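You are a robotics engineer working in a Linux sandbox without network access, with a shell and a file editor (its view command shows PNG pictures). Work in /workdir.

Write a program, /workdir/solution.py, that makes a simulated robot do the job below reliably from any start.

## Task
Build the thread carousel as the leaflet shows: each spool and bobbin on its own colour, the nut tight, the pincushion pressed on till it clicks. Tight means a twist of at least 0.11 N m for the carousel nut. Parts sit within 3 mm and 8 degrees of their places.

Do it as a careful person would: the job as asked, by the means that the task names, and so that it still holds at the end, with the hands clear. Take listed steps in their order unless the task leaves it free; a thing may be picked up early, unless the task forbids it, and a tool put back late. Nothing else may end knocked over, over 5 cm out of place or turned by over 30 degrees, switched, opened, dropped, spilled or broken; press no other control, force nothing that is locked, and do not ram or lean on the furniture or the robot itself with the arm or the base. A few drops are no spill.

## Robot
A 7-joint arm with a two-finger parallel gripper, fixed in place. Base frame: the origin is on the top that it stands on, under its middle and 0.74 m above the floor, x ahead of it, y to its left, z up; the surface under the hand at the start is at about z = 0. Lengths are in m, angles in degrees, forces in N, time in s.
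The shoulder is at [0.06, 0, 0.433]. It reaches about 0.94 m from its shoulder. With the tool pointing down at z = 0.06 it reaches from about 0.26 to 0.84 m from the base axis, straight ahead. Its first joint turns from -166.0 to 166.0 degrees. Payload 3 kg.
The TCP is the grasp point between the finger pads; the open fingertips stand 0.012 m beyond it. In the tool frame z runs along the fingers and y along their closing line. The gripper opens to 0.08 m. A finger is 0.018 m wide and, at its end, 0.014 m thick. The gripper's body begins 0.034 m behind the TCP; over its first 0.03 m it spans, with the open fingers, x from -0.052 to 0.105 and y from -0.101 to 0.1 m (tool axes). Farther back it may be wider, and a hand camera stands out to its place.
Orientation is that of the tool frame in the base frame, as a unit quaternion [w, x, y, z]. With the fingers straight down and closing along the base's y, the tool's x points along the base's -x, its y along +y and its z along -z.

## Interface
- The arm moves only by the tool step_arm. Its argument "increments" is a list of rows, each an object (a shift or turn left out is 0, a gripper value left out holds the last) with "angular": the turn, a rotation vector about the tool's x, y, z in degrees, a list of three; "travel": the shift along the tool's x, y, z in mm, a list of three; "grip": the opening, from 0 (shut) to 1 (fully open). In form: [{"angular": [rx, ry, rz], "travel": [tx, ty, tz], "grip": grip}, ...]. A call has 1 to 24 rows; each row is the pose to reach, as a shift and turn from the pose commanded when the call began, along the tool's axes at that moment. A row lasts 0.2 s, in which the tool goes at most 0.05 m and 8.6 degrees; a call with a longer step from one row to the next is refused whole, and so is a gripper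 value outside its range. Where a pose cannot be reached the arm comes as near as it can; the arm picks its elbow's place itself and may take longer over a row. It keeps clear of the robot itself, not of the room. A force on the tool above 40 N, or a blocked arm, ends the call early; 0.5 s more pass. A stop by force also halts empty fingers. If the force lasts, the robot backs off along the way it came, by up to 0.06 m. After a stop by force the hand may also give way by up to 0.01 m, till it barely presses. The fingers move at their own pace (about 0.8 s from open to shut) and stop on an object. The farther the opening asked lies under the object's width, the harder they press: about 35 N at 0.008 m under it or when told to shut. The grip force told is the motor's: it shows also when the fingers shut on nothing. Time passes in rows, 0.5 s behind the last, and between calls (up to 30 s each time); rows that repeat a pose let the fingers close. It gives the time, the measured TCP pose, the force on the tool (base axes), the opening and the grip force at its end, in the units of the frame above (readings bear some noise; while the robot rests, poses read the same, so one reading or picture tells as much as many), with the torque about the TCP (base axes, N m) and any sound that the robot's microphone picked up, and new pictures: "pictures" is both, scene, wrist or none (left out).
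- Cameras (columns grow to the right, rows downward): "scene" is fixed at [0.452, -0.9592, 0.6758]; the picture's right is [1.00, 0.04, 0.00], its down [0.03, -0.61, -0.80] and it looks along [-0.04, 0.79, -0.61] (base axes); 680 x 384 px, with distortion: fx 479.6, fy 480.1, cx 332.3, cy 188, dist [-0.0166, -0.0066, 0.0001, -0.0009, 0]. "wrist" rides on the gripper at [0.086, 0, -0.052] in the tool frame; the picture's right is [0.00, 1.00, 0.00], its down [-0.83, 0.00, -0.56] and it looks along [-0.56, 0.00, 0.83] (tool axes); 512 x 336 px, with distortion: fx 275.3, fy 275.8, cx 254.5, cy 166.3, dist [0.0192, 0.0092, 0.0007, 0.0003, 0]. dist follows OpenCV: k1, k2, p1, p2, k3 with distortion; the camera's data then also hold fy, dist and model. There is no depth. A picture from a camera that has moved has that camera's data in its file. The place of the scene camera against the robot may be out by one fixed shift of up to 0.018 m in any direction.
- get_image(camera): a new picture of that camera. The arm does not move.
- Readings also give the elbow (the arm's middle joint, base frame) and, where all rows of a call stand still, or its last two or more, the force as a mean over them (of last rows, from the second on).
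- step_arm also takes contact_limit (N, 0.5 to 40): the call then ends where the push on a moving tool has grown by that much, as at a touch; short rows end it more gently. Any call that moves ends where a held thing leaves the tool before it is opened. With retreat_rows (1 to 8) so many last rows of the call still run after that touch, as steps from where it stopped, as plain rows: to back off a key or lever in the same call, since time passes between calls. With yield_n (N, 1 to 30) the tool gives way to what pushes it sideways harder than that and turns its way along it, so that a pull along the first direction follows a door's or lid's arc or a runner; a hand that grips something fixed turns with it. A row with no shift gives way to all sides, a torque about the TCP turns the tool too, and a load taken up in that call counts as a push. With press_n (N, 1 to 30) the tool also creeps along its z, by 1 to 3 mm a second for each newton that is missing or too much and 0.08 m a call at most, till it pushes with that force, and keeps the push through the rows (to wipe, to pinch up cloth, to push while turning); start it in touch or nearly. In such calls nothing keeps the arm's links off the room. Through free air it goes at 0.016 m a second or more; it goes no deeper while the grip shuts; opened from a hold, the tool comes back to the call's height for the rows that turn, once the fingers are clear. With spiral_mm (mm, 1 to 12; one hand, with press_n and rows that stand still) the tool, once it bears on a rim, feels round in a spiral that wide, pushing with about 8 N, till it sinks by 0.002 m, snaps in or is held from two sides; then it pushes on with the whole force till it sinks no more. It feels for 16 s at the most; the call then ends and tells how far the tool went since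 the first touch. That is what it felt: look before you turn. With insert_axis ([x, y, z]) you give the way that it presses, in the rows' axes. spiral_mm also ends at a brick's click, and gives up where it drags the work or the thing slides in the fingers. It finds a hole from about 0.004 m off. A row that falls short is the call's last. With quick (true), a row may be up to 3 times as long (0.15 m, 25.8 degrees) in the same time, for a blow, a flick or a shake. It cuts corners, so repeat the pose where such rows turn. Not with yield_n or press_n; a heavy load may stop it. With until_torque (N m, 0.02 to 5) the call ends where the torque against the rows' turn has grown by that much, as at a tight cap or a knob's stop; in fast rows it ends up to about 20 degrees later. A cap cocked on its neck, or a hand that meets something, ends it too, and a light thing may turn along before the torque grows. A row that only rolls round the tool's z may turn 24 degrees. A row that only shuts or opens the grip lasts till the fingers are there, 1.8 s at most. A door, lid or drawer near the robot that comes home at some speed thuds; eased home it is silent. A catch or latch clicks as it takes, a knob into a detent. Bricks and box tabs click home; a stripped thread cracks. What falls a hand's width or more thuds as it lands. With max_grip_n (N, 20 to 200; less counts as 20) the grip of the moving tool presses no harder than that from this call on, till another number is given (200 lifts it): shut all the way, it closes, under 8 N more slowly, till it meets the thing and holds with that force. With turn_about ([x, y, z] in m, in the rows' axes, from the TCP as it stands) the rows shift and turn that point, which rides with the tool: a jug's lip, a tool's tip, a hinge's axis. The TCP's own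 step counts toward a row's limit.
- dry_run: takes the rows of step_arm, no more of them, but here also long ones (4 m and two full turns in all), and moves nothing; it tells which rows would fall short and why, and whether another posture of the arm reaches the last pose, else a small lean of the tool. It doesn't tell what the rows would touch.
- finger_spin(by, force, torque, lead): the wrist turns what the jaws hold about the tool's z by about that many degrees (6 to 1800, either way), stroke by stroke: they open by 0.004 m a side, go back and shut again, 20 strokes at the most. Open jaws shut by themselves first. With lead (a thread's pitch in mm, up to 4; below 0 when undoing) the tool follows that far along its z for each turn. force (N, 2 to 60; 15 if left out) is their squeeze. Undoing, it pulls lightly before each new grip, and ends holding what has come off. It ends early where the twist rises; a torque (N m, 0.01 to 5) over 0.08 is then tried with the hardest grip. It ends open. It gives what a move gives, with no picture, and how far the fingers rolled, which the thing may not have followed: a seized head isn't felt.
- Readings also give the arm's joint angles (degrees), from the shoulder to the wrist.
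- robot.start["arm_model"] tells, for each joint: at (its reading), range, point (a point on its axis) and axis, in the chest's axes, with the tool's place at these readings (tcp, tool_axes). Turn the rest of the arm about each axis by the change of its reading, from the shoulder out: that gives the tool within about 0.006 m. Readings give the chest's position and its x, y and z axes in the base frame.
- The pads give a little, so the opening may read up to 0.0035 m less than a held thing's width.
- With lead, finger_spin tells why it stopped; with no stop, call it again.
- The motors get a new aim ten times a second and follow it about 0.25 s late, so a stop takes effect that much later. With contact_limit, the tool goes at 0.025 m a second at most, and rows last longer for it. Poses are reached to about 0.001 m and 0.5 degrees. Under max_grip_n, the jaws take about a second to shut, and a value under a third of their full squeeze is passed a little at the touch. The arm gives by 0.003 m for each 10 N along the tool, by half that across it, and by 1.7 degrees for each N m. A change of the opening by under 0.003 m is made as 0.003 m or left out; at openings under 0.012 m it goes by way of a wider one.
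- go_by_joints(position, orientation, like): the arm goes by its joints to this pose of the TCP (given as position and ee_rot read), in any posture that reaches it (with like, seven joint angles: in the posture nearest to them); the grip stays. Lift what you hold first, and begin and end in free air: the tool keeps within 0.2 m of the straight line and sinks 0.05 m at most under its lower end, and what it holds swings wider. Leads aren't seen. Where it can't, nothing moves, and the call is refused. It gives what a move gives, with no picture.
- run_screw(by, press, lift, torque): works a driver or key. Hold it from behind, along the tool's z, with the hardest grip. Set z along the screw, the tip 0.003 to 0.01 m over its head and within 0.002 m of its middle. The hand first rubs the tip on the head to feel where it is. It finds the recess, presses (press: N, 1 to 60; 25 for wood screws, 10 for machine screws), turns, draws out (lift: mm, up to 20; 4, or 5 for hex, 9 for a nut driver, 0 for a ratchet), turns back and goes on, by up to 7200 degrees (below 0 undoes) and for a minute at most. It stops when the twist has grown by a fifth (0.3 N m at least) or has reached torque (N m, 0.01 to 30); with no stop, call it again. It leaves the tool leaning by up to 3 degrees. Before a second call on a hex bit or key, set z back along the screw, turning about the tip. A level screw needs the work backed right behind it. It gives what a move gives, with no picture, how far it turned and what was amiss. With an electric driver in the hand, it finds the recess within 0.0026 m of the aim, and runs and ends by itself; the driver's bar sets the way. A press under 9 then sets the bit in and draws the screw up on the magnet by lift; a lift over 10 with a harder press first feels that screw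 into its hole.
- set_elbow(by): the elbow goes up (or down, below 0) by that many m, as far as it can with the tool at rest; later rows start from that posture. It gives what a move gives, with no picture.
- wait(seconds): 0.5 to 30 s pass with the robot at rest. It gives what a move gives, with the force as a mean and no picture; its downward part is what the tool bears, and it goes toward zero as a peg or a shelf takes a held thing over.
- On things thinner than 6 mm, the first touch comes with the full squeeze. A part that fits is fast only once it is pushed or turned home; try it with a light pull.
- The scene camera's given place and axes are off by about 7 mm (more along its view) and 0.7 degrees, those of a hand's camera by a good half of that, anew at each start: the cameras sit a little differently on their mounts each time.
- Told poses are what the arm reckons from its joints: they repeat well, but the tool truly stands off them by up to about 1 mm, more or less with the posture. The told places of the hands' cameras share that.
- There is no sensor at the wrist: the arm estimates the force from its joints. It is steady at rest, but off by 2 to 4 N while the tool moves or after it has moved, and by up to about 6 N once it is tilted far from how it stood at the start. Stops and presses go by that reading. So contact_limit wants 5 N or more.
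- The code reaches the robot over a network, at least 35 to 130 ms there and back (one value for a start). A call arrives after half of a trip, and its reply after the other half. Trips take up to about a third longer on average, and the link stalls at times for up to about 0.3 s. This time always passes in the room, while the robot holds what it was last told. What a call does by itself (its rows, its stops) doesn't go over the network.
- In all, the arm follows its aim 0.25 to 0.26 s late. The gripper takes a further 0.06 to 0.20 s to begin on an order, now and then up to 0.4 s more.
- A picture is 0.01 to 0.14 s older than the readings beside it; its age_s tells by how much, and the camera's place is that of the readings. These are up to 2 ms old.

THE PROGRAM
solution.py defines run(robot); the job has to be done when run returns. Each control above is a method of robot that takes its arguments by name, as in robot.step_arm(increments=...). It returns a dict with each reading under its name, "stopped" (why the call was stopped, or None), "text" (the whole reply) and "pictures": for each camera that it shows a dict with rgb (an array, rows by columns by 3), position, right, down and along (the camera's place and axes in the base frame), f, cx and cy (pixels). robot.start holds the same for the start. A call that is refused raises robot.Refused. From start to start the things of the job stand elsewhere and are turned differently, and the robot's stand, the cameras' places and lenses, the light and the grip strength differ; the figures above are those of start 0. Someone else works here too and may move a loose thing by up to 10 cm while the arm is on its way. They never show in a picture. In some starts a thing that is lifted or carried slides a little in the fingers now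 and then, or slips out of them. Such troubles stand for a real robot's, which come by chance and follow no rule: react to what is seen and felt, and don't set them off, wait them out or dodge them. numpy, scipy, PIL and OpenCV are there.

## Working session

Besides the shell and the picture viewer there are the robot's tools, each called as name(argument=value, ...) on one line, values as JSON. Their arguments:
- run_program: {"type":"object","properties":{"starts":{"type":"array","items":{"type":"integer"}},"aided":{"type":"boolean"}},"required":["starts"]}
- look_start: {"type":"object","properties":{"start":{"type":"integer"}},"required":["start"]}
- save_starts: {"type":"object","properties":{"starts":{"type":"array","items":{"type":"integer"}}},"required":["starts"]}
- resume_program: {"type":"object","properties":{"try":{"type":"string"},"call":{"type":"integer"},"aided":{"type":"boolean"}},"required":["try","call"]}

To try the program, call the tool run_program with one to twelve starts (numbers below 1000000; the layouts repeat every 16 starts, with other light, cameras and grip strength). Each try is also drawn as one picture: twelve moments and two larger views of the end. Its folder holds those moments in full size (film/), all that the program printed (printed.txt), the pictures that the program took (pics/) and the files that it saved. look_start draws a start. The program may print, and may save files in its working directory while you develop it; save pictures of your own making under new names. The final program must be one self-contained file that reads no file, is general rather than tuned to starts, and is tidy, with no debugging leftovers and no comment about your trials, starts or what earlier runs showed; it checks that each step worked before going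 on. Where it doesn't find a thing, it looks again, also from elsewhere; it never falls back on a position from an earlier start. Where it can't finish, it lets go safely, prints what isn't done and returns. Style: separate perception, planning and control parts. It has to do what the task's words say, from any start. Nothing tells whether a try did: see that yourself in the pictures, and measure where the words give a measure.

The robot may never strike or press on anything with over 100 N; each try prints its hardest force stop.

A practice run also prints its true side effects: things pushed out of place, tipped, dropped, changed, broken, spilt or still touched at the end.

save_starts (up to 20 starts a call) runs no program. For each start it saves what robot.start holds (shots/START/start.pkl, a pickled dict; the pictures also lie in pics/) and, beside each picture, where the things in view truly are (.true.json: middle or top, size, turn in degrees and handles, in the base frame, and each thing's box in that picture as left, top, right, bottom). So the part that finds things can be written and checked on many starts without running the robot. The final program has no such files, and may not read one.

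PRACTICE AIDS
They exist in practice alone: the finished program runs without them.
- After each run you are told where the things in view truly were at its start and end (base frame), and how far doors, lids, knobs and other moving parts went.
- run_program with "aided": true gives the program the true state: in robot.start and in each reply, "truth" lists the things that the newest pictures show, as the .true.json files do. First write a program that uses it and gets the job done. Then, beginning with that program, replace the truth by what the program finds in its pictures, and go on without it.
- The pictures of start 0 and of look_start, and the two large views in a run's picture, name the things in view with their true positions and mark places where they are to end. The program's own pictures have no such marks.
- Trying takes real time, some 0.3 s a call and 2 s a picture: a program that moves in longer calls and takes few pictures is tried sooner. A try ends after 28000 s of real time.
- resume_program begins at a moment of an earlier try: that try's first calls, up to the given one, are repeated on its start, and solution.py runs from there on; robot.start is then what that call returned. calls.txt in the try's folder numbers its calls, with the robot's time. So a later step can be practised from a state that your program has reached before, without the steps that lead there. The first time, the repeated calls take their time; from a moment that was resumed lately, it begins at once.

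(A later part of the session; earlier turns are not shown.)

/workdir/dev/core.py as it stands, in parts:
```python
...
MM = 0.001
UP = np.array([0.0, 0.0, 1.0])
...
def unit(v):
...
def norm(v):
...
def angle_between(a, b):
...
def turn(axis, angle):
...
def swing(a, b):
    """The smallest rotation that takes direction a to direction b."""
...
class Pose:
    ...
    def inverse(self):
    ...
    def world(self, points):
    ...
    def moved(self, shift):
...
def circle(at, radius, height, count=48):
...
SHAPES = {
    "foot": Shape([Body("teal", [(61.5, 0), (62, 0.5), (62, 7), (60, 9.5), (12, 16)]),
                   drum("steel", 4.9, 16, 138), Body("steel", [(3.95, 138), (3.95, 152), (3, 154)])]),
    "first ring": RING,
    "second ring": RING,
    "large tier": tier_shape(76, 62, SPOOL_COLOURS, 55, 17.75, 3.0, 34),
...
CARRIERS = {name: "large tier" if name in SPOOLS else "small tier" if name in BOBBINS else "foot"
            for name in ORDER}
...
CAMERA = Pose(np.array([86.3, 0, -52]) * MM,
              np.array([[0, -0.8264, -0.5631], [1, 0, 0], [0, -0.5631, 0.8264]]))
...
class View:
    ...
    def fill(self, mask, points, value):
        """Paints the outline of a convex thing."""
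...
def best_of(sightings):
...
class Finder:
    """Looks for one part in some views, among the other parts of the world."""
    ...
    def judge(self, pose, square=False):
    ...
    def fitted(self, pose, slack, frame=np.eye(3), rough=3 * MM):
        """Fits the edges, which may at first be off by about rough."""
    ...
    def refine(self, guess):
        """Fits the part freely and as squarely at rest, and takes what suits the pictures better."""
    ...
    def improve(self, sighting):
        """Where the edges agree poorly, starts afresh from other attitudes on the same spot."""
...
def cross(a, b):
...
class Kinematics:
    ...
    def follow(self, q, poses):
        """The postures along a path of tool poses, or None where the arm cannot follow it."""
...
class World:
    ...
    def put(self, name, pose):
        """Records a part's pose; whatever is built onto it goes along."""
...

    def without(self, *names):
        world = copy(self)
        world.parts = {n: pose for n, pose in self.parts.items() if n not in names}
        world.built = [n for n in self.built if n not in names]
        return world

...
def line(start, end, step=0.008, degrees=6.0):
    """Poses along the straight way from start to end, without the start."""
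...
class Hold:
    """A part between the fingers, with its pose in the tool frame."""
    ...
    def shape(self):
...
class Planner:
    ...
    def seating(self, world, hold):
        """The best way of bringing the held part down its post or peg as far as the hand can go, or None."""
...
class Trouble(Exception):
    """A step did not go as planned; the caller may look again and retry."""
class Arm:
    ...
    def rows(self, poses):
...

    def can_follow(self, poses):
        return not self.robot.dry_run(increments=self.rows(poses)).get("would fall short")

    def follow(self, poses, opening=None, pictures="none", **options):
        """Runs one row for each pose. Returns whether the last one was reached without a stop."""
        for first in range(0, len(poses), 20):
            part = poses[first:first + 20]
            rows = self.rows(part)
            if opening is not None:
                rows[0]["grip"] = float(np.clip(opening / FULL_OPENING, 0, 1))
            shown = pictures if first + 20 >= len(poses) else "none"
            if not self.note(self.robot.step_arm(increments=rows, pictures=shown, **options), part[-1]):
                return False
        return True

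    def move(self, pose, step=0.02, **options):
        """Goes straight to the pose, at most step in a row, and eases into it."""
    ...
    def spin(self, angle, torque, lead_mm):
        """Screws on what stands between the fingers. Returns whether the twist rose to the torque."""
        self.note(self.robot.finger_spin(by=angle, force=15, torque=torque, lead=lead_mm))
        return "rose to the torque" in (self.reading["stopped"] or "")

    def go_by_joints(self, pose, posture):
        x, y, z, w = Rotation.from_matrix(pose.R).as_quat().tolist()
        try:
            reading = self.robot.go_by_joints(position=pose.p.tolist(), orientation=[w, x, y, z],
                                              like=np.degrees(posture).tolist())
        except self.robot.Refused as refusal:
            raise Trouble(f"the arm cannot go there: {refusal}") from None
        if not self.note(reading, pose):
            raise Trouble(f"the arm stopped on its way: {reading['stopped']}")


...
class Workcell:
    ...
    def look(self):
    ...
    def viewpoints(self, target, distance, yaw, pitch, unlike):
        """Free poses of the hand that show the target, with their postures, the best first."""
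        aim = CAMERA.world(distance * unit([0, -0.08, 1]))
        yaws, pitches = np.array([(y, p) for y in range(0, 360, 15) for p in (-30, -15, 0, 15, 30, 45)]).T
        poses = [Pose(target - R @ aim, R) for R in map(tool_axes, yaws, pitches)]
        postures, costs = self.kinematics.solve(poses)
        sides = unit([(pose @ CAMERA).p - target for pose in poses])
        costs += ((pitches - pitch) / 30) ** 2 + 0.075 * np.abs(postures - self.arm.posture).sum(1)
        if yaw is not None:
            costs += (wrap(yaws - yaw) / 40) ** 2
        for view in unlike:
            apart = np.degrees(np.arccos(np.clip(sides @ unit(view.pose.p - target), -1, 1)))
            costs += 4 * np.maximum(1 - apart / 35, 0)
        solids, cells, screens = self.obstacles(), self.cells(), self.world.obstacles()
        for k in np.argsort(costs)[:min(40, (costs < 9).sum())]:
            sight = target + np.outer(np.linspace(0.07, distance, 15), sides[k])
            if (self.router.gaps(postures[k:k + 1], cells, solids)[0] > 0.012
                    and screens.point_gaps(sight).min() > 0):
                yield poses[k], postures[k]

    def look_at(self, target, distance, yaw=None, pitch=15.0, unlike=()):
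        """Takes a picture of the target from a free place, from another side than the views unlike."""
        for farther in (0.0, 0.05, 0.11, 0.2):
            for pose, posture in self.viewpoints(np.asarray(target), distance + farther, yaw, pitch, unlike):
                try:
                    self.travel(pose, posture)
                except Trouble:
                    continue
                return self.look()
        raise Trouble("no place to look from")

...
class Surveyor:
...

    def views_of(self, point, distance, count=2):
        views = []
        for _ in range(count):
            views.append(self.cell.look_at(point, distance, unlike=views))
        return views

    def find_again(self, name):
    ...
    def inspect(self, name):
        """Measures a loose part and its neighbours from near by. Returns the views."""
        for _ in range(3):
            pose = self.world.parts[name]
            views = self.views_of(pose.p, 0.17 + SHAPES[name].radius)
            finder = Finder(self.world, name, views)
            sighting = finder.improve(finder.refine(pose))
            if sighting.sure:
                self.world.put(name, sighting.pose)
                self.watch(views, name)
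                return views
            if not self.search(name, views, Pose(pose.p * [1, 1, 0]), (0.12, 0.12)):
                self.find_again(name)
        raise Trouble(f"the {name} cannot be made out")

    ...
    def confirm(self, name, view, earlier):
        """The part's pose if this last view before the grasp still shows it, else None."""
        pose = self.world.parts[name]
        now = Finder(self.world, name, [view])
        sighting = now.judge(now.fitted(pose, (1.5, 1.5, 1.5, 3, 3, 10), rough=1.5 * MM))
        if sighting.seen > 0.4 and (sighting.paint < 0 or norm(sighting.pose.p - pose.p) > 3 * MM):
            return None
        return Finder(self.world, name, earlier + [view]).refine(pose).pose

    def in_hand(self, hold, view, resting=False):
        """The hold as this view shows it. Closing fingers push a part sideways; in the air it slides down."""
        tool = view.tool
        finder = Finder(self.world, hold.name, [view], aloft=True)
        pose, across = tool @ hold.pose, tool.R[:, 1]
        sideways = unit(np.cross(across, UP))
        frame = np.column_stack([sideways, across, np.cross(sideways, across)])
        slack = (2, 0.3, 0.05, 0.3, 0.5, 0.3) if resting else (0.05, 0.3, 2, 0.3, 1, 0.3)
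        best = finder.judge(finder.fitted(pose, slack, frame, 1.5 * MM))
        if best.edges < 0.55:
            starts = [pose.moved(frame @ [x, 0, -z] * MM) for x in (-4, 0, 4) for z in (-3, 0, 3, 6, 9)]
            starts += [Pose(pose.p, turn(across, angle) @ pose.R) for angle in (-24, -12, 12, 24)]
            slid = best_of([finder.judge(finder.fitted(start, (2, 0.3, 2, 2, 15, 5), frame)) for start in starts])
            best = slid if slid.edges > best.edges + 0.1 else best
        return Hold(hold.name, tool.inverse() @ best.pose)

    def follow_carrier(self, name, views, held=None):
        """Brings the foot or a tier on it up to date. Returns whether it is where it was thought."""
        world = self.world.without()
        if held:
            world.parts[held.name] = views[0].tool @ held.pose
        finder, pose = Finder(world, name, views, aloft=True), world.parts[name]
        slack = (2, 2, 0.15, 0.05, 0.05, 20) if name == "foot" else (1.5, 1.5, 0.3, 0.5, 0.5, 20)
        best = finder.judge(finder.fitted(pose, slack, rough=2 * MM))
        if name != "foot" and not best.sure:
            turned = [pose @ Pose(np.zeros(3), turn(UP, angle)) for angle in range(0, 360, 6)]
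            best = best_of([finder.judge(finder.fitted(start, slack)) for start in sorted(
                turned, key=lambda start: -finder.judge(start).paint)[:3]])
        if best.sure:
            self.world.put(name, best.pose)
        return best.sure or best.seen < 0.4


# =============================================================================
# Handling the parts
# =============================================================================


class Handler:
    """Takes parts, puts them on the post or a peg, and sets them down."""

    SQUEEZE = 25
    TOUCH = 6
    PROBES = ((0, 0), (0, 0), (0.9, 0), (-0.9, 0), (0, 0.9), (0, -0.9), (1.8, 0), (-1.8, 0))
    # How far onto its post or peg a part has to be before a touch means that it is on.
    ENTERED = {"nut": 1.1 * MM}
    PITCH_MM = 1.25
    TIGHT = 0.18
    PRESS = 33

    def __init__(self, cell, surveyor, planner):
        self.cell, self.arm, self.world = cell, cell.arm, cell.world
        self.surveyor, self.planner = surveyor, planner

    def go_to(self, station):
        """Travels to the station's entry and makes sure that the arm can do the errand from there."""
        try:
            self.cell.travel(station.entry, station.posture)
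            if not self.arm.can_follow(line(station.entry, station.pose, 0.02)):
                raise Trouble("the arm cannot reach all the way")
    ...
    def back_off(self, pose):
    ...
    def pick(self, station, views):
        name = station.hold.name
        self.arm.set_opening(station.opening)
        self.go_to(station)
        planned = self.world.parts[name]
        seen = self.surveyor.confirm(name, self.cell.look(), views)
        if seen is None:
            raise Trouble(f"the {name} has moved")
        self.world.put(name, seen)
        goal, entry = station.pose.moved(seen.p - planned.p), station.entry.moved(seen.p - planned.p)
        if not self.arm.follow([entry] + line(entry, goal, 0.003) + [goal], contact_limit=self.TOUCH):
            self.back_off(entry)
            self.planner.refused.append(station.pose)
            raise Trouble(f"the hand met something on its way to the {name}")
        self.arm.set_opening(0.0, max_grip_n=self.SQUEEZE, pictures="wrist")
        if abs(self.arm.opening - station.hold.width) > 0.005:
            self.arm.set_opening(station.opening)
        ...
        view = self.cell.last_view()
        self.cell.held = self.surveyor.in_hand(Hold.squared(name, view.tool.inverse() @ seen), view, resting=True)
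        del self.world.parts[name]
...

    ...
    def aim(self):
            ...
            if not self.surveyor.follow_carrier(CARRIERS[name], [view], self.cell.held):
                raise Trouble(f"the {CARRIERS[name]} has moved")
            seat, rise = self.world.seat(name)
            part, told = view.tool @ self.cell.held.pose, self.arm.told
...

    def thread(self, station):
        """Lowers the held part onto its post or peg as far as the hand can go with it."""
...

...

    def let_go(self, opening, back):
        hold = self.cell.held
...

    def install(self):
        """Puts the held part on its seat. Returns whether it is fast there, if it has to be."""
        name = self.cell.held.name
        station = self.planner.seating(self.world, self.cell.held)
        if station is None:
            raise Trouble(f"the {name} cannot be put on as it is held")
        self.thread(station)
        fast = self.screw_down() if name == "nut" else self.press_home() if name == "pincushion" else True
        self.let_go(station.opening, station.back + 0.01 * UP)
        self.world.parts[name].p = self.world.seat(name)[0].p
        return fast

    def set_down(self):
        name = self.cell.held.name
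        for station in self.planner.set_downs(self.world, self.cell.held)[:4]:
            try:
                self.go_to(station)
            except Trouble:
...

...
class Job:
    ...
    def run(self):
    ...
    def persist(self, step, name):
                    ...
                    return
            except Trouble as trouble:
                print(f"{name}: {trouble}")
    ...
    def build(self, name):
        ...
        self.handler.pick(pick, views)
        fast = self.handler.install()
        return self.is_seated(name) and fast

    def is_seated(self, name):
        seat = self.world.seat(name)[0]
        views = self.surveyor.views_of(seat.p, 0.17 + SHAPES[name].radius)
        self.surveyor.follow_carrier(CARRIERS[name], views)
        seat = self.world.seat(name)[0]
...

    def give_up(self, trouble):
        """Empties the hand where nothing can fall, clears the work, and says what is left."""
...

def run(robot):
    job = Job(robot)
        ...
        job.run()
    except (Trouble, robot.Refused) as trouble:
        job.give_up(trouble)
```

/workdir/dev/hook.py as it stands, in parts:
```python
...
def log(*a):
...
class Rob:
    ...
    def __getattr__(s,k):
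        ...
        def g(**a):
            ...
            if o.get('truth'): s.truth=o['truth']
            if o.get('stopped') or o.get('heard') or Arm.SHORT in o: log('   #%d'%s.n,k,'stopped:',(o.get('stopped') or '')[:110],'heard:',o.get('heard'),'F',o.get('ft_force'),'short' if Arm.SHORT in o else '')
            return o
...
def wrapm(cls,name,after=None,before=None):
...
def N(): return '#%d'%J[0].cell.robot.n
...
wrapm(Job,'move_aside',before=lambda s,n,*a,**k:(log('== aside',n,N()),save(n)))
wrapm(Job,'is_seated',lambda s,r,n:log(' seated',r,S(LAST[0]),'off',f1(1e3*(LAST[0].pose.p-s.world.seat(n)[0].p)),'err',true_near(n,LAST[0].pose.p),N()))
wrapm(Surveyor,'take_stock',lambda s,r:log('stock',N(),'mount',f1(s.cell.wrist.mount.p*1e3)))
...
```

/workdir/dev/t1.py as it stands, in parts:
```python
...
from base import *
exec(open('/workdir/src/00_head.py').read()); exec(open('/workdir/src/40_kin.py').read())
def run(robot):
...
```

View /workdir/v/a.png

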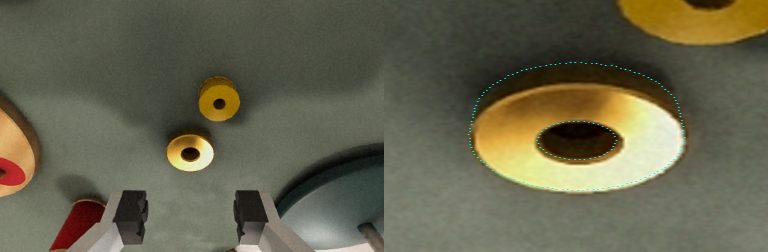

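```bash
cd /workdir && python3 - <<'EOF'
def sub(p,*pairs):
    p='/workdir/src/'+p; s=open(p).read()
    for a,b in pairs:
        assert a in s,(p,a); s=s.replace(a,b)
    open(p,'w').write(s)
s=open('/workdir/src/75_survey.py').read()
old=s[s.index("    def in_hand("):s.index("    def follow_carrier(")]
sub('75_survey.py',(old,'''    def in_hand(self, hold, view, just_closed=False):
        """The hold as this view shows it. Closing fingers nudge a part; in the air it may slide down."""
        tool = view.tool
        finder = Finder(self.world, hold.name, [view], aloft=True)
        pose, across = tool @ hold.pose, tool.R[:, 1]
        sideways = unit(np.cross(across, UP))
        frame = np.column_stack([sideways, across, np.cross(sideways, across)])
        slack = (0.4, 0.3, 0.6, 0.3, 0.5, 0.3) if just_closed else (0.1, 0.3, 2, 0.3, 1, 0.3)
        best = finder.judge(finder.fitted(pose, slack, frame, 1.5 * MM))
        if best.edges < 0.55 and not just_closed:
            starts = [pose.moved(frame @ [x, 0, -z] * MM) for x in (-4, 0, 4) for z in (-3, 0, 3, 6, 9)]
            starts += [Pose(pose.p, turn(across, angle) @ pose.R) for angle in (-24, -12, 12, 24)]
            slid = best_of([finder.judge(finder.fitted(start, (1, 0.3, 2, 2, 15, 5), frame)) for start in starts])
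            best = slid if slid.edges > best.edges + 0.12 else best
        changed = norm(best.pose.p - pose.p) > 0.4 * MM or angle_between(best.pose.axis, pose.axis) > 2
        return Hold(hold.name, tool.inverse() @ best.pose) if changed or just_closed else hold

'''),
("""        if sighting.seen > 0.4 and (sighting.paint < 0 or norm(sighting.pose.p - pose.p) > 3 * MM):
""","""        gone = sighting.paint < 0 and sighting.edges < 0.55
        if sighting.seen > 0.4 and (gone or norm(sighting.pose.p - pose.p) > 3 * MM):
"""),
("""            finder = Finder(self.world, name, views)
            sighting = finder.improve(finder.refine(pose))
""","""            finder = Finder(self.world, name, views, aloft=self.world.is_on_carousel(name))
            sighting = finder.improve(finder.refine(pose))
"""),
("""        return best.sure or best.seen < 0.4
""","""        return best.sure or best.seen < 0.4

    def on_seat(self, name):
        \"\"\"Looks for the part on its post or peg and records where it is. Returns whether it is home.\"\"\"
        views = []
        for _ in range(3):
            views = self.views_of(self.world.seat(name)[0].p, 0.17 + SHAPES[name].radius, views)
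            self.follow_carrier(CARRIERS[name], views)
            seat, rise = self.world.seat(name)
            R = swing(self.world.parts[name].axis, seat.axis) @ self.world.parts[name].R
            finder = Finder(self.world, name, views, aloft=True)
            sighting = self.on_axis(finder, Pose(seat.p, R))
            if not sighting.sure:
                sighting = best_of([self.on_axis(finder, Pose(seat.p + up * seat.axis, R))
                                    for up in np.arange(0, rise + 0.003, 0.004)])
            if sighting.sure and norm(sighting.pose.p - seat.p) < 2.5 * MM:
                self.world.parts[name] = Pose(seat.p, swing(sighting.pose.axis, seat.axis) @ sighting.pose.R)
                return True
        self.world.parts[name] = sighting.pose if sighting.sure else Pose(seat.p * [1, 1, 0], R)
        return False

    @staticmethod
    def on_axis(finder, pose):
        \"\"\"Fits a part that can only turn about its axis and shift a little.\"\"\"
        if finder.shape.pegs and finder.judge(pose).paint < 0.5:
            pose = max((pose @ Pose(np.zeros(3), turn(UP, angle)) for angle in range(0, 360, 6)),
                       key=lambda turned: finder.judge(turned).paint)
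        return finder.judge(finder.fitted(pose, (2, 2, 3, 2, 2, 20)))
"""),
('''    def views_of(self, point, distance, count=2):
        views = []
        for _ in range(count):
            views.append(self.cell.look_at(point, distance, unlike=views))
        return views
''','''    def views_of(self, point, distance, earlier=()):
        """The earlier views and two more from other sides."""
        views = list(earlier)
        for _ in range(2):
            views.append(self.cell.look_at(point, distance, unlike=views))
        return views
'''))
sub('45_world.py',('''    def without(self''','''    def is_on_carousel(self, name):
        return "foot" in self.built and norm((self.parts[name].p - self.parts["foot"].p)[:2]) < 0.07

    def without(self'''))
sub('70_cell.py',('''        aim = CAMERA.world(distance * unit([0, -0.08, 1]))
''','''        past_held = 0.72 if self.held else 0.0
        aim = CAMERA.world(distance * unit([past_held, -0.08, 1]))
'''),('''                return self.look()
''','''                view = self.look()
                if self.held:
                    view.fill(view.open, (view.tool @ self.held.pose).world(1.05 * self.held.shape.points), 0)
                return view
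'''))
sub('60_ctrl.py',('''    def can_follow(self, poses):
        return not self.robot.dry_run(increments=self.rows(poses)).get("would fall short")
''','''    def call(self, control, **arguments):
        try:
            return getattr(self.robot, control)(**arguments)
        except self.robot.Refused as refusal:
            raise Trouble(f"{control} was refused: {refusal}") from None

    def can_follow(self, poses):
        return not self.call("dry_run", increments=self.rows(poses)).get("would fall short")
'''),('self.robot.step_arm(increments=rows','self.call("step_arm", increments=rows'),
('self.robot.finger_spin(by','self.call("finger_spin", by'),
('''        try:
            reading = self.robot.go_by_joints(position=pose.p.tolist(), orientation=[w, x, y, z],
                                              like=np.degrees(posture).tolist())
        except self.robot.Refused as refusal:
            raise Trouble(f"the arm cannot go there: {refusal}") from None
''','''        reading = self.call("go_by_joints", position=pose.p.tolist(), orientation=[w, x, y, z],
                            like=np.degrees(posture).tolist())
'''))
s=open('/workdir/src/80_handle.py').read()
sub('80_handle.py',("view, resting=True)","view, just_closed=True)"),
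('''    # How far onto its post or peg a part has to be before a touch means that it is on.
    ENTERED = {"nut": 1.1 * MM}
''',''),
('''            self.back_off(entry)
            raise Trouble(f"the fingers did not''','''            self.back_off(entry)
            self.planner.refused.append(station.pose)
            raise Trouble(f"the fingers did not'''),
('''                raise Trouble(f"the {CARRIERS[name]} has moved")
''','''                self.surveyor.find_carousel()
                raise Trouble(f"the {CARRIERS[name]} has moved")
'''),
(s[s.index("    def thread("):s.index("    def let_go(")],'''    def lower(self, home, offset, end):
        """Comes down at an offset in mm from the axis, till a touch or the height end. Returns the height."""
        seat, rise = self.world.seat(self.cell.held.name)
        across = home.R[:, 1]
        aside = (offset[0] * unit(np.cross(across, seat.axis)) + offset[1] * across) * MM
        hover = home.moved((rise + 0.003) * seat.axis + aside)
        inside = home.moved(max(rise - 0.004, end) * seat.axis + aside)
        last = inside if end >= rise - 0.004 else home.moved(end * seat.axis)
        self.arm.follow([hover] * 2 + line(hover, inside, 0.001) + line(inside, last, 0.003) + [last],
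                        contact_limit=self.TOUCH + 4 * (self.cell.held.name == "pincushion"))
        return (self.arm.pose.p - home.p) @ seat.axis

    def thread(self, station):
        """Lowers the held part onto its post or peg as far as the hand can go with it."""
        name = self.cell.held.name
        self.go_to(station)
        seat, rise = self.world.seat(name)
        entered = rise - 0.005
        if name == "nut":
            # The nut drops only a little onto the thread, so the post's top is felt first.
            home = self.aim()
            entered = self.lower(home, (0, 4), rise - 0.004) - 1.2 * MM
            self.back_off(self.arm.told.moved(0.005 * seat.axis))
        for offset in self.PROBES:
            home = self.aim()
            end = max(((station.pose @ self.cell.held.pose).p - seat.p) @ seat.axis, 0.0)
            if self.lower(home, offset, end) < max(end + 0.002, entered):
                return
            self.back_off(home.moved((rise + 0.006) * seat.axis))
        raise Trouble(f"the {name} does not go on")

    def press_home(self):
        """Pushes the held part along the post till it clicks, or else tries it with a light pull."""
        axis = self.world.parts["foot"].axis
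        start, self.arm.heard = self.arm.told, []
        for depth in np.arange(0.002, 0.022, 0.002):
            self.arm.move(start.moved(-depth * axis), 0.001)
            if self.arm.heard or self.arm.force @ axis > self.PRESS:
                break
        self.arm.move(Pose(self.arm.pose.p, start.R), 0.002)
        if not self.arm.heard and self.arm.move(self.arm.told.moved(0.005 * axis), 0.0005, contact_limit=5):
            raise Trouble(f"the {self.cell.held.name} did not click")

    def screw_down(self):
        """Turns the nut on its thread till it is tight, with the tool along the post."""
        seat, hold = self.world.seat("nut")[0], self.cell.held
        self.world.parts["nut"], self.cell.held = self.arm.pose @ hold.pose, None
        height = (self.arm.pose.p - seat.p) @ seat.axis
        for angle in (180, 900, 900, 900):
            tight = self.arm.spin(angle, self.TIGHT, self.PITCH_MM)
            height -= self.arm.reading["fingers rolled"] / 360 * self.PITCH_MM * MM
            self.arm.move(Pose(seat.p + height * seat.axis, swing(self.arm.told.axis, -seat.axis) @ self.arm.told.R))
            if tight and self.arm.spin(30, self.TIGHT, self.PITCH_MM):
                return
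        self.back_off(self.arm.told.moved(0.04 * seat.axis))
        raise Trouble("the nut does not get tight")

'''),
(s[s.index("    def install("):s.index("    def set_down(")],'''    def install(self):
        """Puts the held part on its seat and makes it fast there, if it has to be."""
        name = self.cell.held.name
        if name == "large tier":
            self.surveyor.inspect("foot")  # The tier will hide the foot from above.
        station = self.planner.seating(self.world, self.cell.held)
        if station is None:
            raise Trouble(f"the {name} cannot be put on as it is held")
        self.thread(station)
        if name == "nut":
            self.screw_down()
        elif name == "pincushion":
            self.press_home()
        self.let_go(station.opening, station.back + 0.01 * UP)
        self.world.parts[name].p = self.world.seat(name)[0].p

'''))
s=open('/workdir/src/90_job.py').read()
sub('90_job.py',(s[s.index("        fast = self.handler"):s.index("    def give_up")],'''        self.handler.install()
        if not self.surveyor.on_seat(name):
            raise Trouble(f"the {name} is not on its seat")
        self.world.built.append(name)
        return True

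'''),("except (Trouble, robot.Refused) as","except Trouble as"))
sub('75_survey.py',('''    def on_seat(''','''    def find_carousel(self):
        """Finds the carousel anew: by the foot while that shows, later by the large tier."""
        if "large tier" not in self.world.built:
            self.inspect("foot")
            return
        pose = self.world.parts["large tier"]
        finder = Finder(self.world.without(*self.world.built), "large tier", self.views_of(pose.p, 0.3), aloft=True)
        starts = [pose.moved(circle((0, 0), r, 0, 8)[k]) for r in (0.005, 0.01, 0.02) for k in range(8)]
        best = best_of([self.on_axis(finder, start) for start in [pose] + starts])
        if best.edges > 0.5:
            self.world.put("foot", self.world.parts["foot"].moved((best.pose.p - pose.p) * [1, 1, 0]))
            self.world.put("large tier", best.pose)

    def on_seat('''))
p='/workdir/dev/hook.py'; s=open(p).read()
s=s.replace("wrapm(Job,'is_seated'","wrapm(Surveyor,'on_seat'").replace("lambda s,r,n:log(' seated'","lambda s,r,n:log(' seated'")
s=s.replace("def run(robot):","wrapm(Handler,'lower',lambda s,r,h,o,e:log(' lower',o,'end %.1f got %.1f rise %.1f'%(1e3*e,1e3*r,1e3*s.world.seat(s.cell.held.name)[1]),'STOP'*bool(s.arm.reading['stopped']),N()))\ndef run(robot):")
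s=s.replace("if o.get('stopped') or o.get('heard')","if (o.get('stopped') and 'as much as was asked' not in o['stopped']) or o.get('heard')")
open(p,'w').write(s)
EOF
./build.sh; python3 -c "import solution"; python3 -m pyflakes dev/core.py 2>&1 | head
```

```text
python3.13: No module named pyflakes
```

run_program(starts=[33,45,42,38], aided=true)

```text
start 33: the program ran to its end; ended at 1247 s after 587 calls; force stops 0; side effects: none; picture: runs/021_start33/film.png
truly, at the start (base frame, m): carousel foot middle [0.559, 0.161, 0.085], turned 2.0 degrees; bearing ring middle [0.291, 0.155, 0.012], turned 141.0 degrees; bearing ring middle [0.354, 0.02, 0.01], turned 138.0 degrees; large tier middle [0.728, 0.23, 0.039], turned 2.0 degrees; cotton spool middle [0.385, 0.158, 0.029], turned 156.0 degrees; cotton spool middle [0.441, 0.038, 0.029], turned -167.0 degrees; cotton spool middle [0.495, 0.059, 0.029], turned -57.0 degrees; cotton spool middle [0.284, -0.013, 0.014], turned 179.0 degrees; cotton spool middle [0.261, 0.293, 0.029], turned -92.0 degrees; cotton spool middle [0.319, 0.272, 0.029], turned -162.0 degrees; small tier middle [0.452, 0.263, 0.026], turned 2.0 degrees; machine bobbin middle [0.803, 0.11, 0.018], turned 178.0 degrees; machine bobbin middle [0.635, 0.057, 0.014], turned -88.0 degrees; machine bobbin middle [0.774, 0.018, 0.01], turned 4.0 degrees; machine bobbin middle [0.734, 0.084, 0.024], turned -79.0 degrees; button dish middle [0.571, 0.281, 0.014], turned 2.0 degrees
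truly, at the end (base frame, m): carousel foot middle [0.56, 0.161, 0.085], turned 1.0 degrees; large tier middle [0.559, 0.161, 0.063], turned 140.0 degrees; cotton spool middle [0.523, 0.119, 0.061], turned -85.0 degrees; cotton spool middle [0.595, 0.203, 0.061], turned 114.0 degrees; cotton spool middle [0.613, 0.152, 0.061], turned -77.0 degrees; cotton spool middle [0.578, 0.11, 0.061], turned 58.0 degrees; cotton spool middle [0.541, 0.213, 0.061], turned 168.0 degrees; small tier middle [0.559, 0.161, 0.12], turned -59.0 degrees; machine bobbin middle [0.529, 0.143, 0.116], turned 123.0 degrees; machine bobbin middle [0.59, 0.18, 0.116], turned -8.0 degrees; machine bobbin middle [0.578, 0.131, 0.116], turned 72.0 degrees; button dish middle [0.559, 0.161, 0.144], turned 83.0 degrees; carousel nut middle [0.56, 0.161, 0.166], turned 149.0 degrees; round pincushion middle [0.56, 0.161, 0.191], turned 76.0 degrees; carousel project board middle [0.559, 0.181, 0.013], turned 2.0 degrees; leaflet middle [0.595, 0.458, 0.133], turned 0.0 degrees

start 45: the program ran to its end; ended at 1355 s after 629 calls; force stops 0; side effects: none; picture: runs/021_start45/film.png
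truly, at the start (base frame, m): carousel foot middle [0.51, 0.203, 0.085], turned 0.0 degrees; bearing ring middle [0.338, 0.084, 0.012], turned -164.0 degrees; bearing ring middle [0.497, 0.088, 0.012], turned -66.0 degrees; large tier middle [0.68, 0.268, 0.039], turned 0.0 degrees; cotton spool middle [0.437, 0.058, 0.021], turned -105.0 degrees; cotton spool middle [0.222, 0.11, 0.029], turned -103.0 degrees; cotton spool middle [0.573, 0.103, 0.029], turned -43.0 degrees; cotton spool middle [0.396, 0.169, 0.029], turned 111.0 degrees; cotton spool middle [0.325, 0.259, 0.029], turned 0.0 degrees; cotton spool middle [0.237, 0.307, 0.029], turned -122.0 degrees; small tier middle [0.405, 0.308, 0.026], turned 0.0 degrees; machine bobbin middle [0.673, 0.39, 0.01], turned -174.0 degrees; machine bobbin middle [0.769, 0.06, 0.006], turned -147.0 degrees; machine bobbin middle [0.565, 0.349, 0.014], turned -147.0 degrees; machine bobbin middle [0.73, 0.089, 0.014], turned -13.0 degrees; button dish middle [0.525, 0.323, 0.014], turned 0.0 degrees
truly, at the end (base frame, m): large tier middle [0.51, 0.204, 0.063], turned -178.0 degrees; cotton spool middle [0.512, 0.149, 0.061], turned 97.0 degrees; cotton spool middle [0.508, 0.258, 0.061], turned -100.0 degrees; cotton spool middle [0.557, 0.233, 0.061], turned 8.0 degrees; cotton spool middle [0.463, 0.175, 0.061], turned 172.0 degrees; cotton spool middle [0.558, 0.178, 0.061], turned -158.0 degrees; small tier middle [0.51, 0.204, 0.12], turned -68.0 degrees; machine bobbin middle [0.476, 0.19, 0.116], turned -47.0 degrees; machine bobbin middle [0.543, 0.217, 0.116], turned -175.0 degrees; machine bobbin middle [0.523, 0.17, 0.116], turned -162.0 degrees; button dish middle [0.51, 0.204, 0.144], turned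 -98.0 degrees; carousel nut middle [0.51, 0.203, 0.166], turned -33.0 degrees; round pincushion middle [0.51, 0.203, 0.191], turned -175.0 degrees; carousel project board middle [0.51, 0.223, 0.013], turned 0.0 degrees; leaflet middle [0.52, 0.511, 0.133], turned -1.0 degrees

start 42: the program ran to its end; ended at 1286 s after 599 calls; force stops 0; side effects: none; picture: runs/021_start42/film.png
truly, at the start (base frame, m): carousel foot middle [0.46, 0.253, 0.085], turned 0.0 degrees; bearing ring middle [0.448, 0.109, 0.008], turned 29.0 degrees; bearing ring middle [0.237, 0.124, 0.012], turned -85.0 degrees; large tier middle [0.63, 0.318, 0.039], turned 0.0 degrees; cotton spool middle [0.394, 0.08, 0.014], turned 178.0 degrees; cotton spool middle [0.324, 0.152, 0.029], turned -14.0 degrees; cotton spool middle [0.268, 0.19, 0.029], turned -87.0 degrees; cotton spool middle [0.17, 0.204, 0.029], turned 6.0 degrees; cotton spool middle [0.247, 0.339, 0.029], turned -14.0 degrees; cotton spool middle [0.173, 0.306, 0.029], turned 16.0 degrees; small tier middle [0.355, 0.358, 0.026], turned 0.0 degrees; machine bobbin middle [0.714, 0.136, 0.014], turned -154.0 degrees; machine bobbin middle [0.672, 0.432, 0.01], turned -23.0 degrees; machine bobbin middle [0.551, 0.192, 0.014], turned 19.0 degrees; machine bobbin middle [0.784, 0.342, 0.014], turned -66.0 degrees; button dish middle [0.475, 0.373, 0.014], turned 0.0 degrees
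truly, at the end (base frame, m): large tier middle [0.46, 0.253, 0.063], turned -52.0 degrees; cotton spool middle [0.503, 0.287, 0.061], turned -177.0 degrees; cotton spool middle [0.417, 0.219, 0.061], turned 144.0 degrees; cotton spool middle [0.511, 0.232, 0.061], turned 13.0 degrees; cotton spool middle [0.452, 0.307, 0.061], turned -135.0 degrees; cotton spool middle [0.468, 0.198, 0.061], turned 35.0 degrees; small tier middle [0.461, 0.253, 0.12], turned 46.0 degrees; machine bobbin middle [0.436, 0.227, 0.116], turned 163.0 degrees; machine bobbin middle [0.487, 0.228, 0.116], turned 36.0 degrees; machine bobbin middle [0.486, 0.279, 0.116], turned 122.0 degrees; button dish middle [0.46, 0.253, 0.144], turned 107.0 degrees; carousel nut middle [0.46, 0.253, 0.166], turned 74.0 degrees; round pincushion middle [0.46, 0.253, 0.191], turned 102.0 degrees; carousel project board middle [0.46, 0.273, 0.013], turned 0.0 degrees; leaflet middle [0.449, 0.556, 0.133], turned -1.0 degrees

start 38: the program ran to its end; ended at 1229 s after 589 calls; force stops 0; side effects: none; picture: runs/021_start38/film.png
truly, at the start (base frame, m): carousel foot middle [0.46, 0.253, 0.085], turned 0.0 degrees; bearing ring middle [0.255, 0.115, 0.009], turned 72.0 degrees; bearing ring middle [0.34, 0.218, 0.012], turned 0.0 degrees; large tier middle [0.63, 0.318, 0.039], turned 0.0 degrees; cotton spool middle [0.369, 0.084, 0.014], turned -3.0 degrees; cotton spool middle [0.243, 0.247, 0.029], turned -96.0 degrees; cotton spool middle [0.276, 0.199, 0.029], turned -91.0 degrees; cotton spool middle [0.181, 0.22, 0.029], turned 29.0 degrees; cotton spool middle [0.127, 0.328, 0.029], turned -90.0 degrees; cotton spool middle [0.242, 0.346, 0.029], turned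 177.0 degrees; small tier middle [0.355, 0.358, 0.026], turned 0.0 degrees; machine bobbin middle [0.734, 0.208, 0.014], turned 93.0 degrees; machine bobbin middle [0.8, 0.168, 0.014], turned 6.0 degrees; machine bobbin middle [0.482, 0.134, 0.014], turned 23.0 degrees; machine bobbin middle [0.827, 0.308, 0.01], turned 85.0 degrees; button dish middle [0.475, 0.373, 0.014], turned 0.0 degrees
truly, at the end (base frame, m): carousel foot middle [0.46, 0.253, 0.085], turned 0.0 degrees; large tier middle [0.46, 0.253, 0.063], turned 17.0 degrees; cotton spool middle [0.444, 0.305, 0.061], turned 82.0 degrees; cotton spool middle [0.477, 0.2, 0.061], turned 162.0 degrees; cotton spool middle [0.423, 0.212, 0.061], turned 87.0 degrees; cotton spool middle [0.498, 0.294, 0.061], turned 67.0 degrees; cotton spool middle [0.514, 0.241, 0.061], turned 34.0 degrees; small tier middle [0.461, 0.253, 0.12], turned -160.0 degrees; machine bobbin middle [0.495, 0.266, 0.116], turned -147.0 degrees; machine bobbin middle [0.448, 0.287, 0.116], turned -53.0 degrees; machine bobbin middle [0.473, 0.219, 0.116], turned 23.0 degrees; machine bobbin middle [0.427, 0.241, 0.116], turned -32.0 degrees; button dish middle [0.461, 0.253, 0.144], turned 96.0 degrees; carousel nut middle [0.46, 0.253, 0.166], turned -141.0 degrees; round pincushion middle [0.46, 0.253, 0.191], turned 133.0 degrees; carousel project board middle [0.46, 0.273, 0.013], turned 0.0 degrees
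```

```bash
cd /workdir; ls; wc -l src/*.py; cat dev/brief.sh; dev/brief.sh 021_start33 021_start45 021_start42 021_start38 | cut -c1-220 | head -150
```

```text
build.sh
data
dev
mont.py
pics
runs
shots
solution.py
src
src_0840
start0
v
   113 src/00_head.py
   193 src/10_shapes.py
    83 src/20_view.py
   146 src/25_fit.py
    87 src/30_board.py
   282 src/35_find.py
   102 src/40_kin.py
   294 src/45_world.py
   317 src/50_grasp.py
    96 src/60_ctrl.py
   138 src/70_cell.py
   165 src/75_survey.py
   193 src/80_handle.py
   102 src/90_job.py
  2311 total
#!/bin/bash
# the unusual lines of a run's log
for d in "$@"; do echo "--- $d"; grep -E '!!|#[0-9]+ (step_arm|go_by|finger)|aside|again|False|DONE|spin|press|stock|stand|None ' /workdir/runs/$d/log.txt | cut -c1-${W:-170}; done
--- 021_start33
  62 stock #28 mount [ 1.   4.1 -8.2]
  62 == stand #28
  92    #54 step_arm stopped:  heard: thud F [0.0, -0.4, 2.6] 
 108 == aside nut #61
 138 == aside pincushion #85
 645  spin (180, 0.18, 1.25) False rolled 180.0 [558.6 161.3 177.2] F [0.6, 0.3, 1.2] #540
 744  spin (900, 0.18, 1.25) False rolled 900.0 [558.9 161.5 173.3] F [0.1, 0.1, 0.6] #542
 839  spin (900, 0.18, 1.25) False rolled 900.0 [559.1 161.3 170. ] F [0.3, -0.9, 1.4] #544
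 882    #546 finger_spin stopped: the twist at the wrist rose to the torque asked for heard: None F [0.3, -0.5, 2.7] 
 882  spin (900, 0.18, 1.25) True rolled 169.0 [559.6 161.9 169.4] F [0.3, -0.5, 2.7] #546
 904    #548 finger_spin stopped: the twist at the wrist rose to the torque asked for heard: None F [1.1, -1.3, 1.7] 
 904  spin (30, 0.18, 1.25) True rolled 0.0 [559.6 161.6 170. ] F [1.1, -1.3, 1.7] #548
 926  press [560.1 161.6 200.3]
 941    #577 step_arm stopped:  heard: snap F [-2.0, -4.4, 22.0] 
 946  pressed None ['snap'] [560.4 161.4 199.1] F [-0.2, -1.5, 4.3] #578
 952 DONE #587 t 1247.0
--- 021_start45
  59 stock #28 mount [2.3 3.  0.2]
  59 == stand #28
  87    #54 step_arm stopped:  heard: thud F [-0.5, 1.6, 1.6] 
 452 == aside blue bobbin #406
 528 == aside nut #481
 563 == aside nut #501
 585 == aside nut #520
 669  spin (180, 0.18, 1.25) False rolled 180.0 [509.1 203.3 176.3] F [0.4, 1.1, -1.0] #562
 761  spin (900, 0.18, 1.25) False rolled 900.0 [509.1 203.1 174.3] F [-0.4, 0.2, -1.3] #564
 855  spin (900, 0.18, 1.25) False rolled 900.0 [509.2 203.  169.4] F [-0.5, 1.5, -1.7] #566
 894    #568 finger_spin stopped: the twist at the wrist rose to the torque asked for heard: None F [-0.1, 0.3, -1.4] 
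 894  spin (900, 0.18, 1.25) True rolled 163.0 [509.2 202.7 169.6] F [-0.1, 0.3, -1.4] #568
 914    #570 finger_spin stopped: the twist at the wrist rose to the torque asked for heard: None F [-0.1, 1.5, -0.9] 
 914  spin (30, 0.18, 1.25) True rolled 1.0 [509.2 202.7 169.3] F [-0.1, 1.5, -0.9] #570
 920 == aside pincushion #579
 957  press [510.2 203.7 199. ]
 972    #619 step_arm stopped:  heard: snap F [-5.8, -6.5, 22.0] 
 977  pressed None ['snap'] [509.9 203.4 197.6] F [-0.6, -0.7, 2.2] #620
 983 DONE #629 t 1355.4
--- 021_start42
  61 stock #28 mount [ 1.5  0.5 -7.5]
  61 == stand #28
 110 == aside nut #62
 562 == aside nut #496
 567  confirm None None #500
 567 !! nut: the nut has moved
 632  spin (180, 0.18, 1.25) False rolled 180.0 [459.4 253.1 178. ] F [-1.0, 1.7, 0.1] #531
 738  spin (900, 0.18, 1.25) False rolled 900.0 [459.6 253.2 176.2] F [-1.8, 2.7, -0.1] #533
 832  spin (900, 0.18, 1.25) False rolled 900.0 [460.2 253.7 173.2] F [-1.0, 2.4, 0.9] #535
 876    #537 finger_spin stopped: the twist at the wrist rose to the torque asked for heard: None F [1.4, 2.9, 0.6] 
 876  spin (900, 0.18, 1.25) True rolled 170.0 [460.1 253.4 169.9] F [1.4, 2.9, 0.6] #537
 897    #539 finger_spin stopped: the twist at the wrist rose to the torque asked for heard: None F [-0.5, 3.0, -0.1] 
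 897  spin (30, 0.18, 1.25) True rolled 1.0 [460.  253.2 170.3] F [-0.5, 3.0, -0.1] #539
 903 == aside pincushion #549
 941  press [459.9 253.2 200.2]
 958    #589 step_arm stopped:  heard: snap F [-6.7, -2.0, 20.8] 
 963  pressed None ['snap'] [459.8 253.3 199. ] F [-0.1, 2.2, 1.1] #590
 968 DONE #599 t 1286.4
--- 021_start38
  63 stock #28 mount [-0.9 -0.2 -9.9]
  63 == stand #28
  95    #57 step_arm stopped:  heard: thud F [1.1, 1.7, 0.6] 
 104 == aside yellow bobbin #64
 128 == aside pincushion #69
 150 == aside yellow bobbin #89
 629  spin (180, 0.18, 1.25) False rolled 180.0 [459.9 254.1 177. ] F [0.5, -0.2, -0.7] #542
 727  spin (900, 0.18, 1.25) False rolled 900.0 [459.8 253.4 174.7] F [0.0, 0.1, 0.1] #544
 829  spin (900, 0.18, 1.25) False rolled 900.0 [460.  253.4 172.4] F [0.7, -0.6, 0.3] #546
 866    #548 finger_spin stopped: the twist at the wrist rose to the torque asked for heard: None F [-0.3, -0.2, -1.1] 
 866  spin (900, 0.18, 1.25) True rolled 156.0 [460.5 252.8 169.9] F [-0.3, -0.2, -1.1] #548
 887    #550 finger_spin stopped: the twist at the wrist rose to the torque asked for heard: None F [0.0, -1.0, -0.6] 
 887  spin (30, 0.18, 1.25) True rolled 2.0 [459.4 253.6 170.4] F [0.0, -1.0, -0.6] #550
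 911  press [460.2 253.6 200.4]
 926    #579 step_arm stopped:  heard: snap F [-5.1, -3.1, 16.8] 
 930  pressed None ['snap'] [460.2 253.4 199.1] F [0.2, 0.4, -0.3] #580
 936 DONE #589 t 1229.4
```

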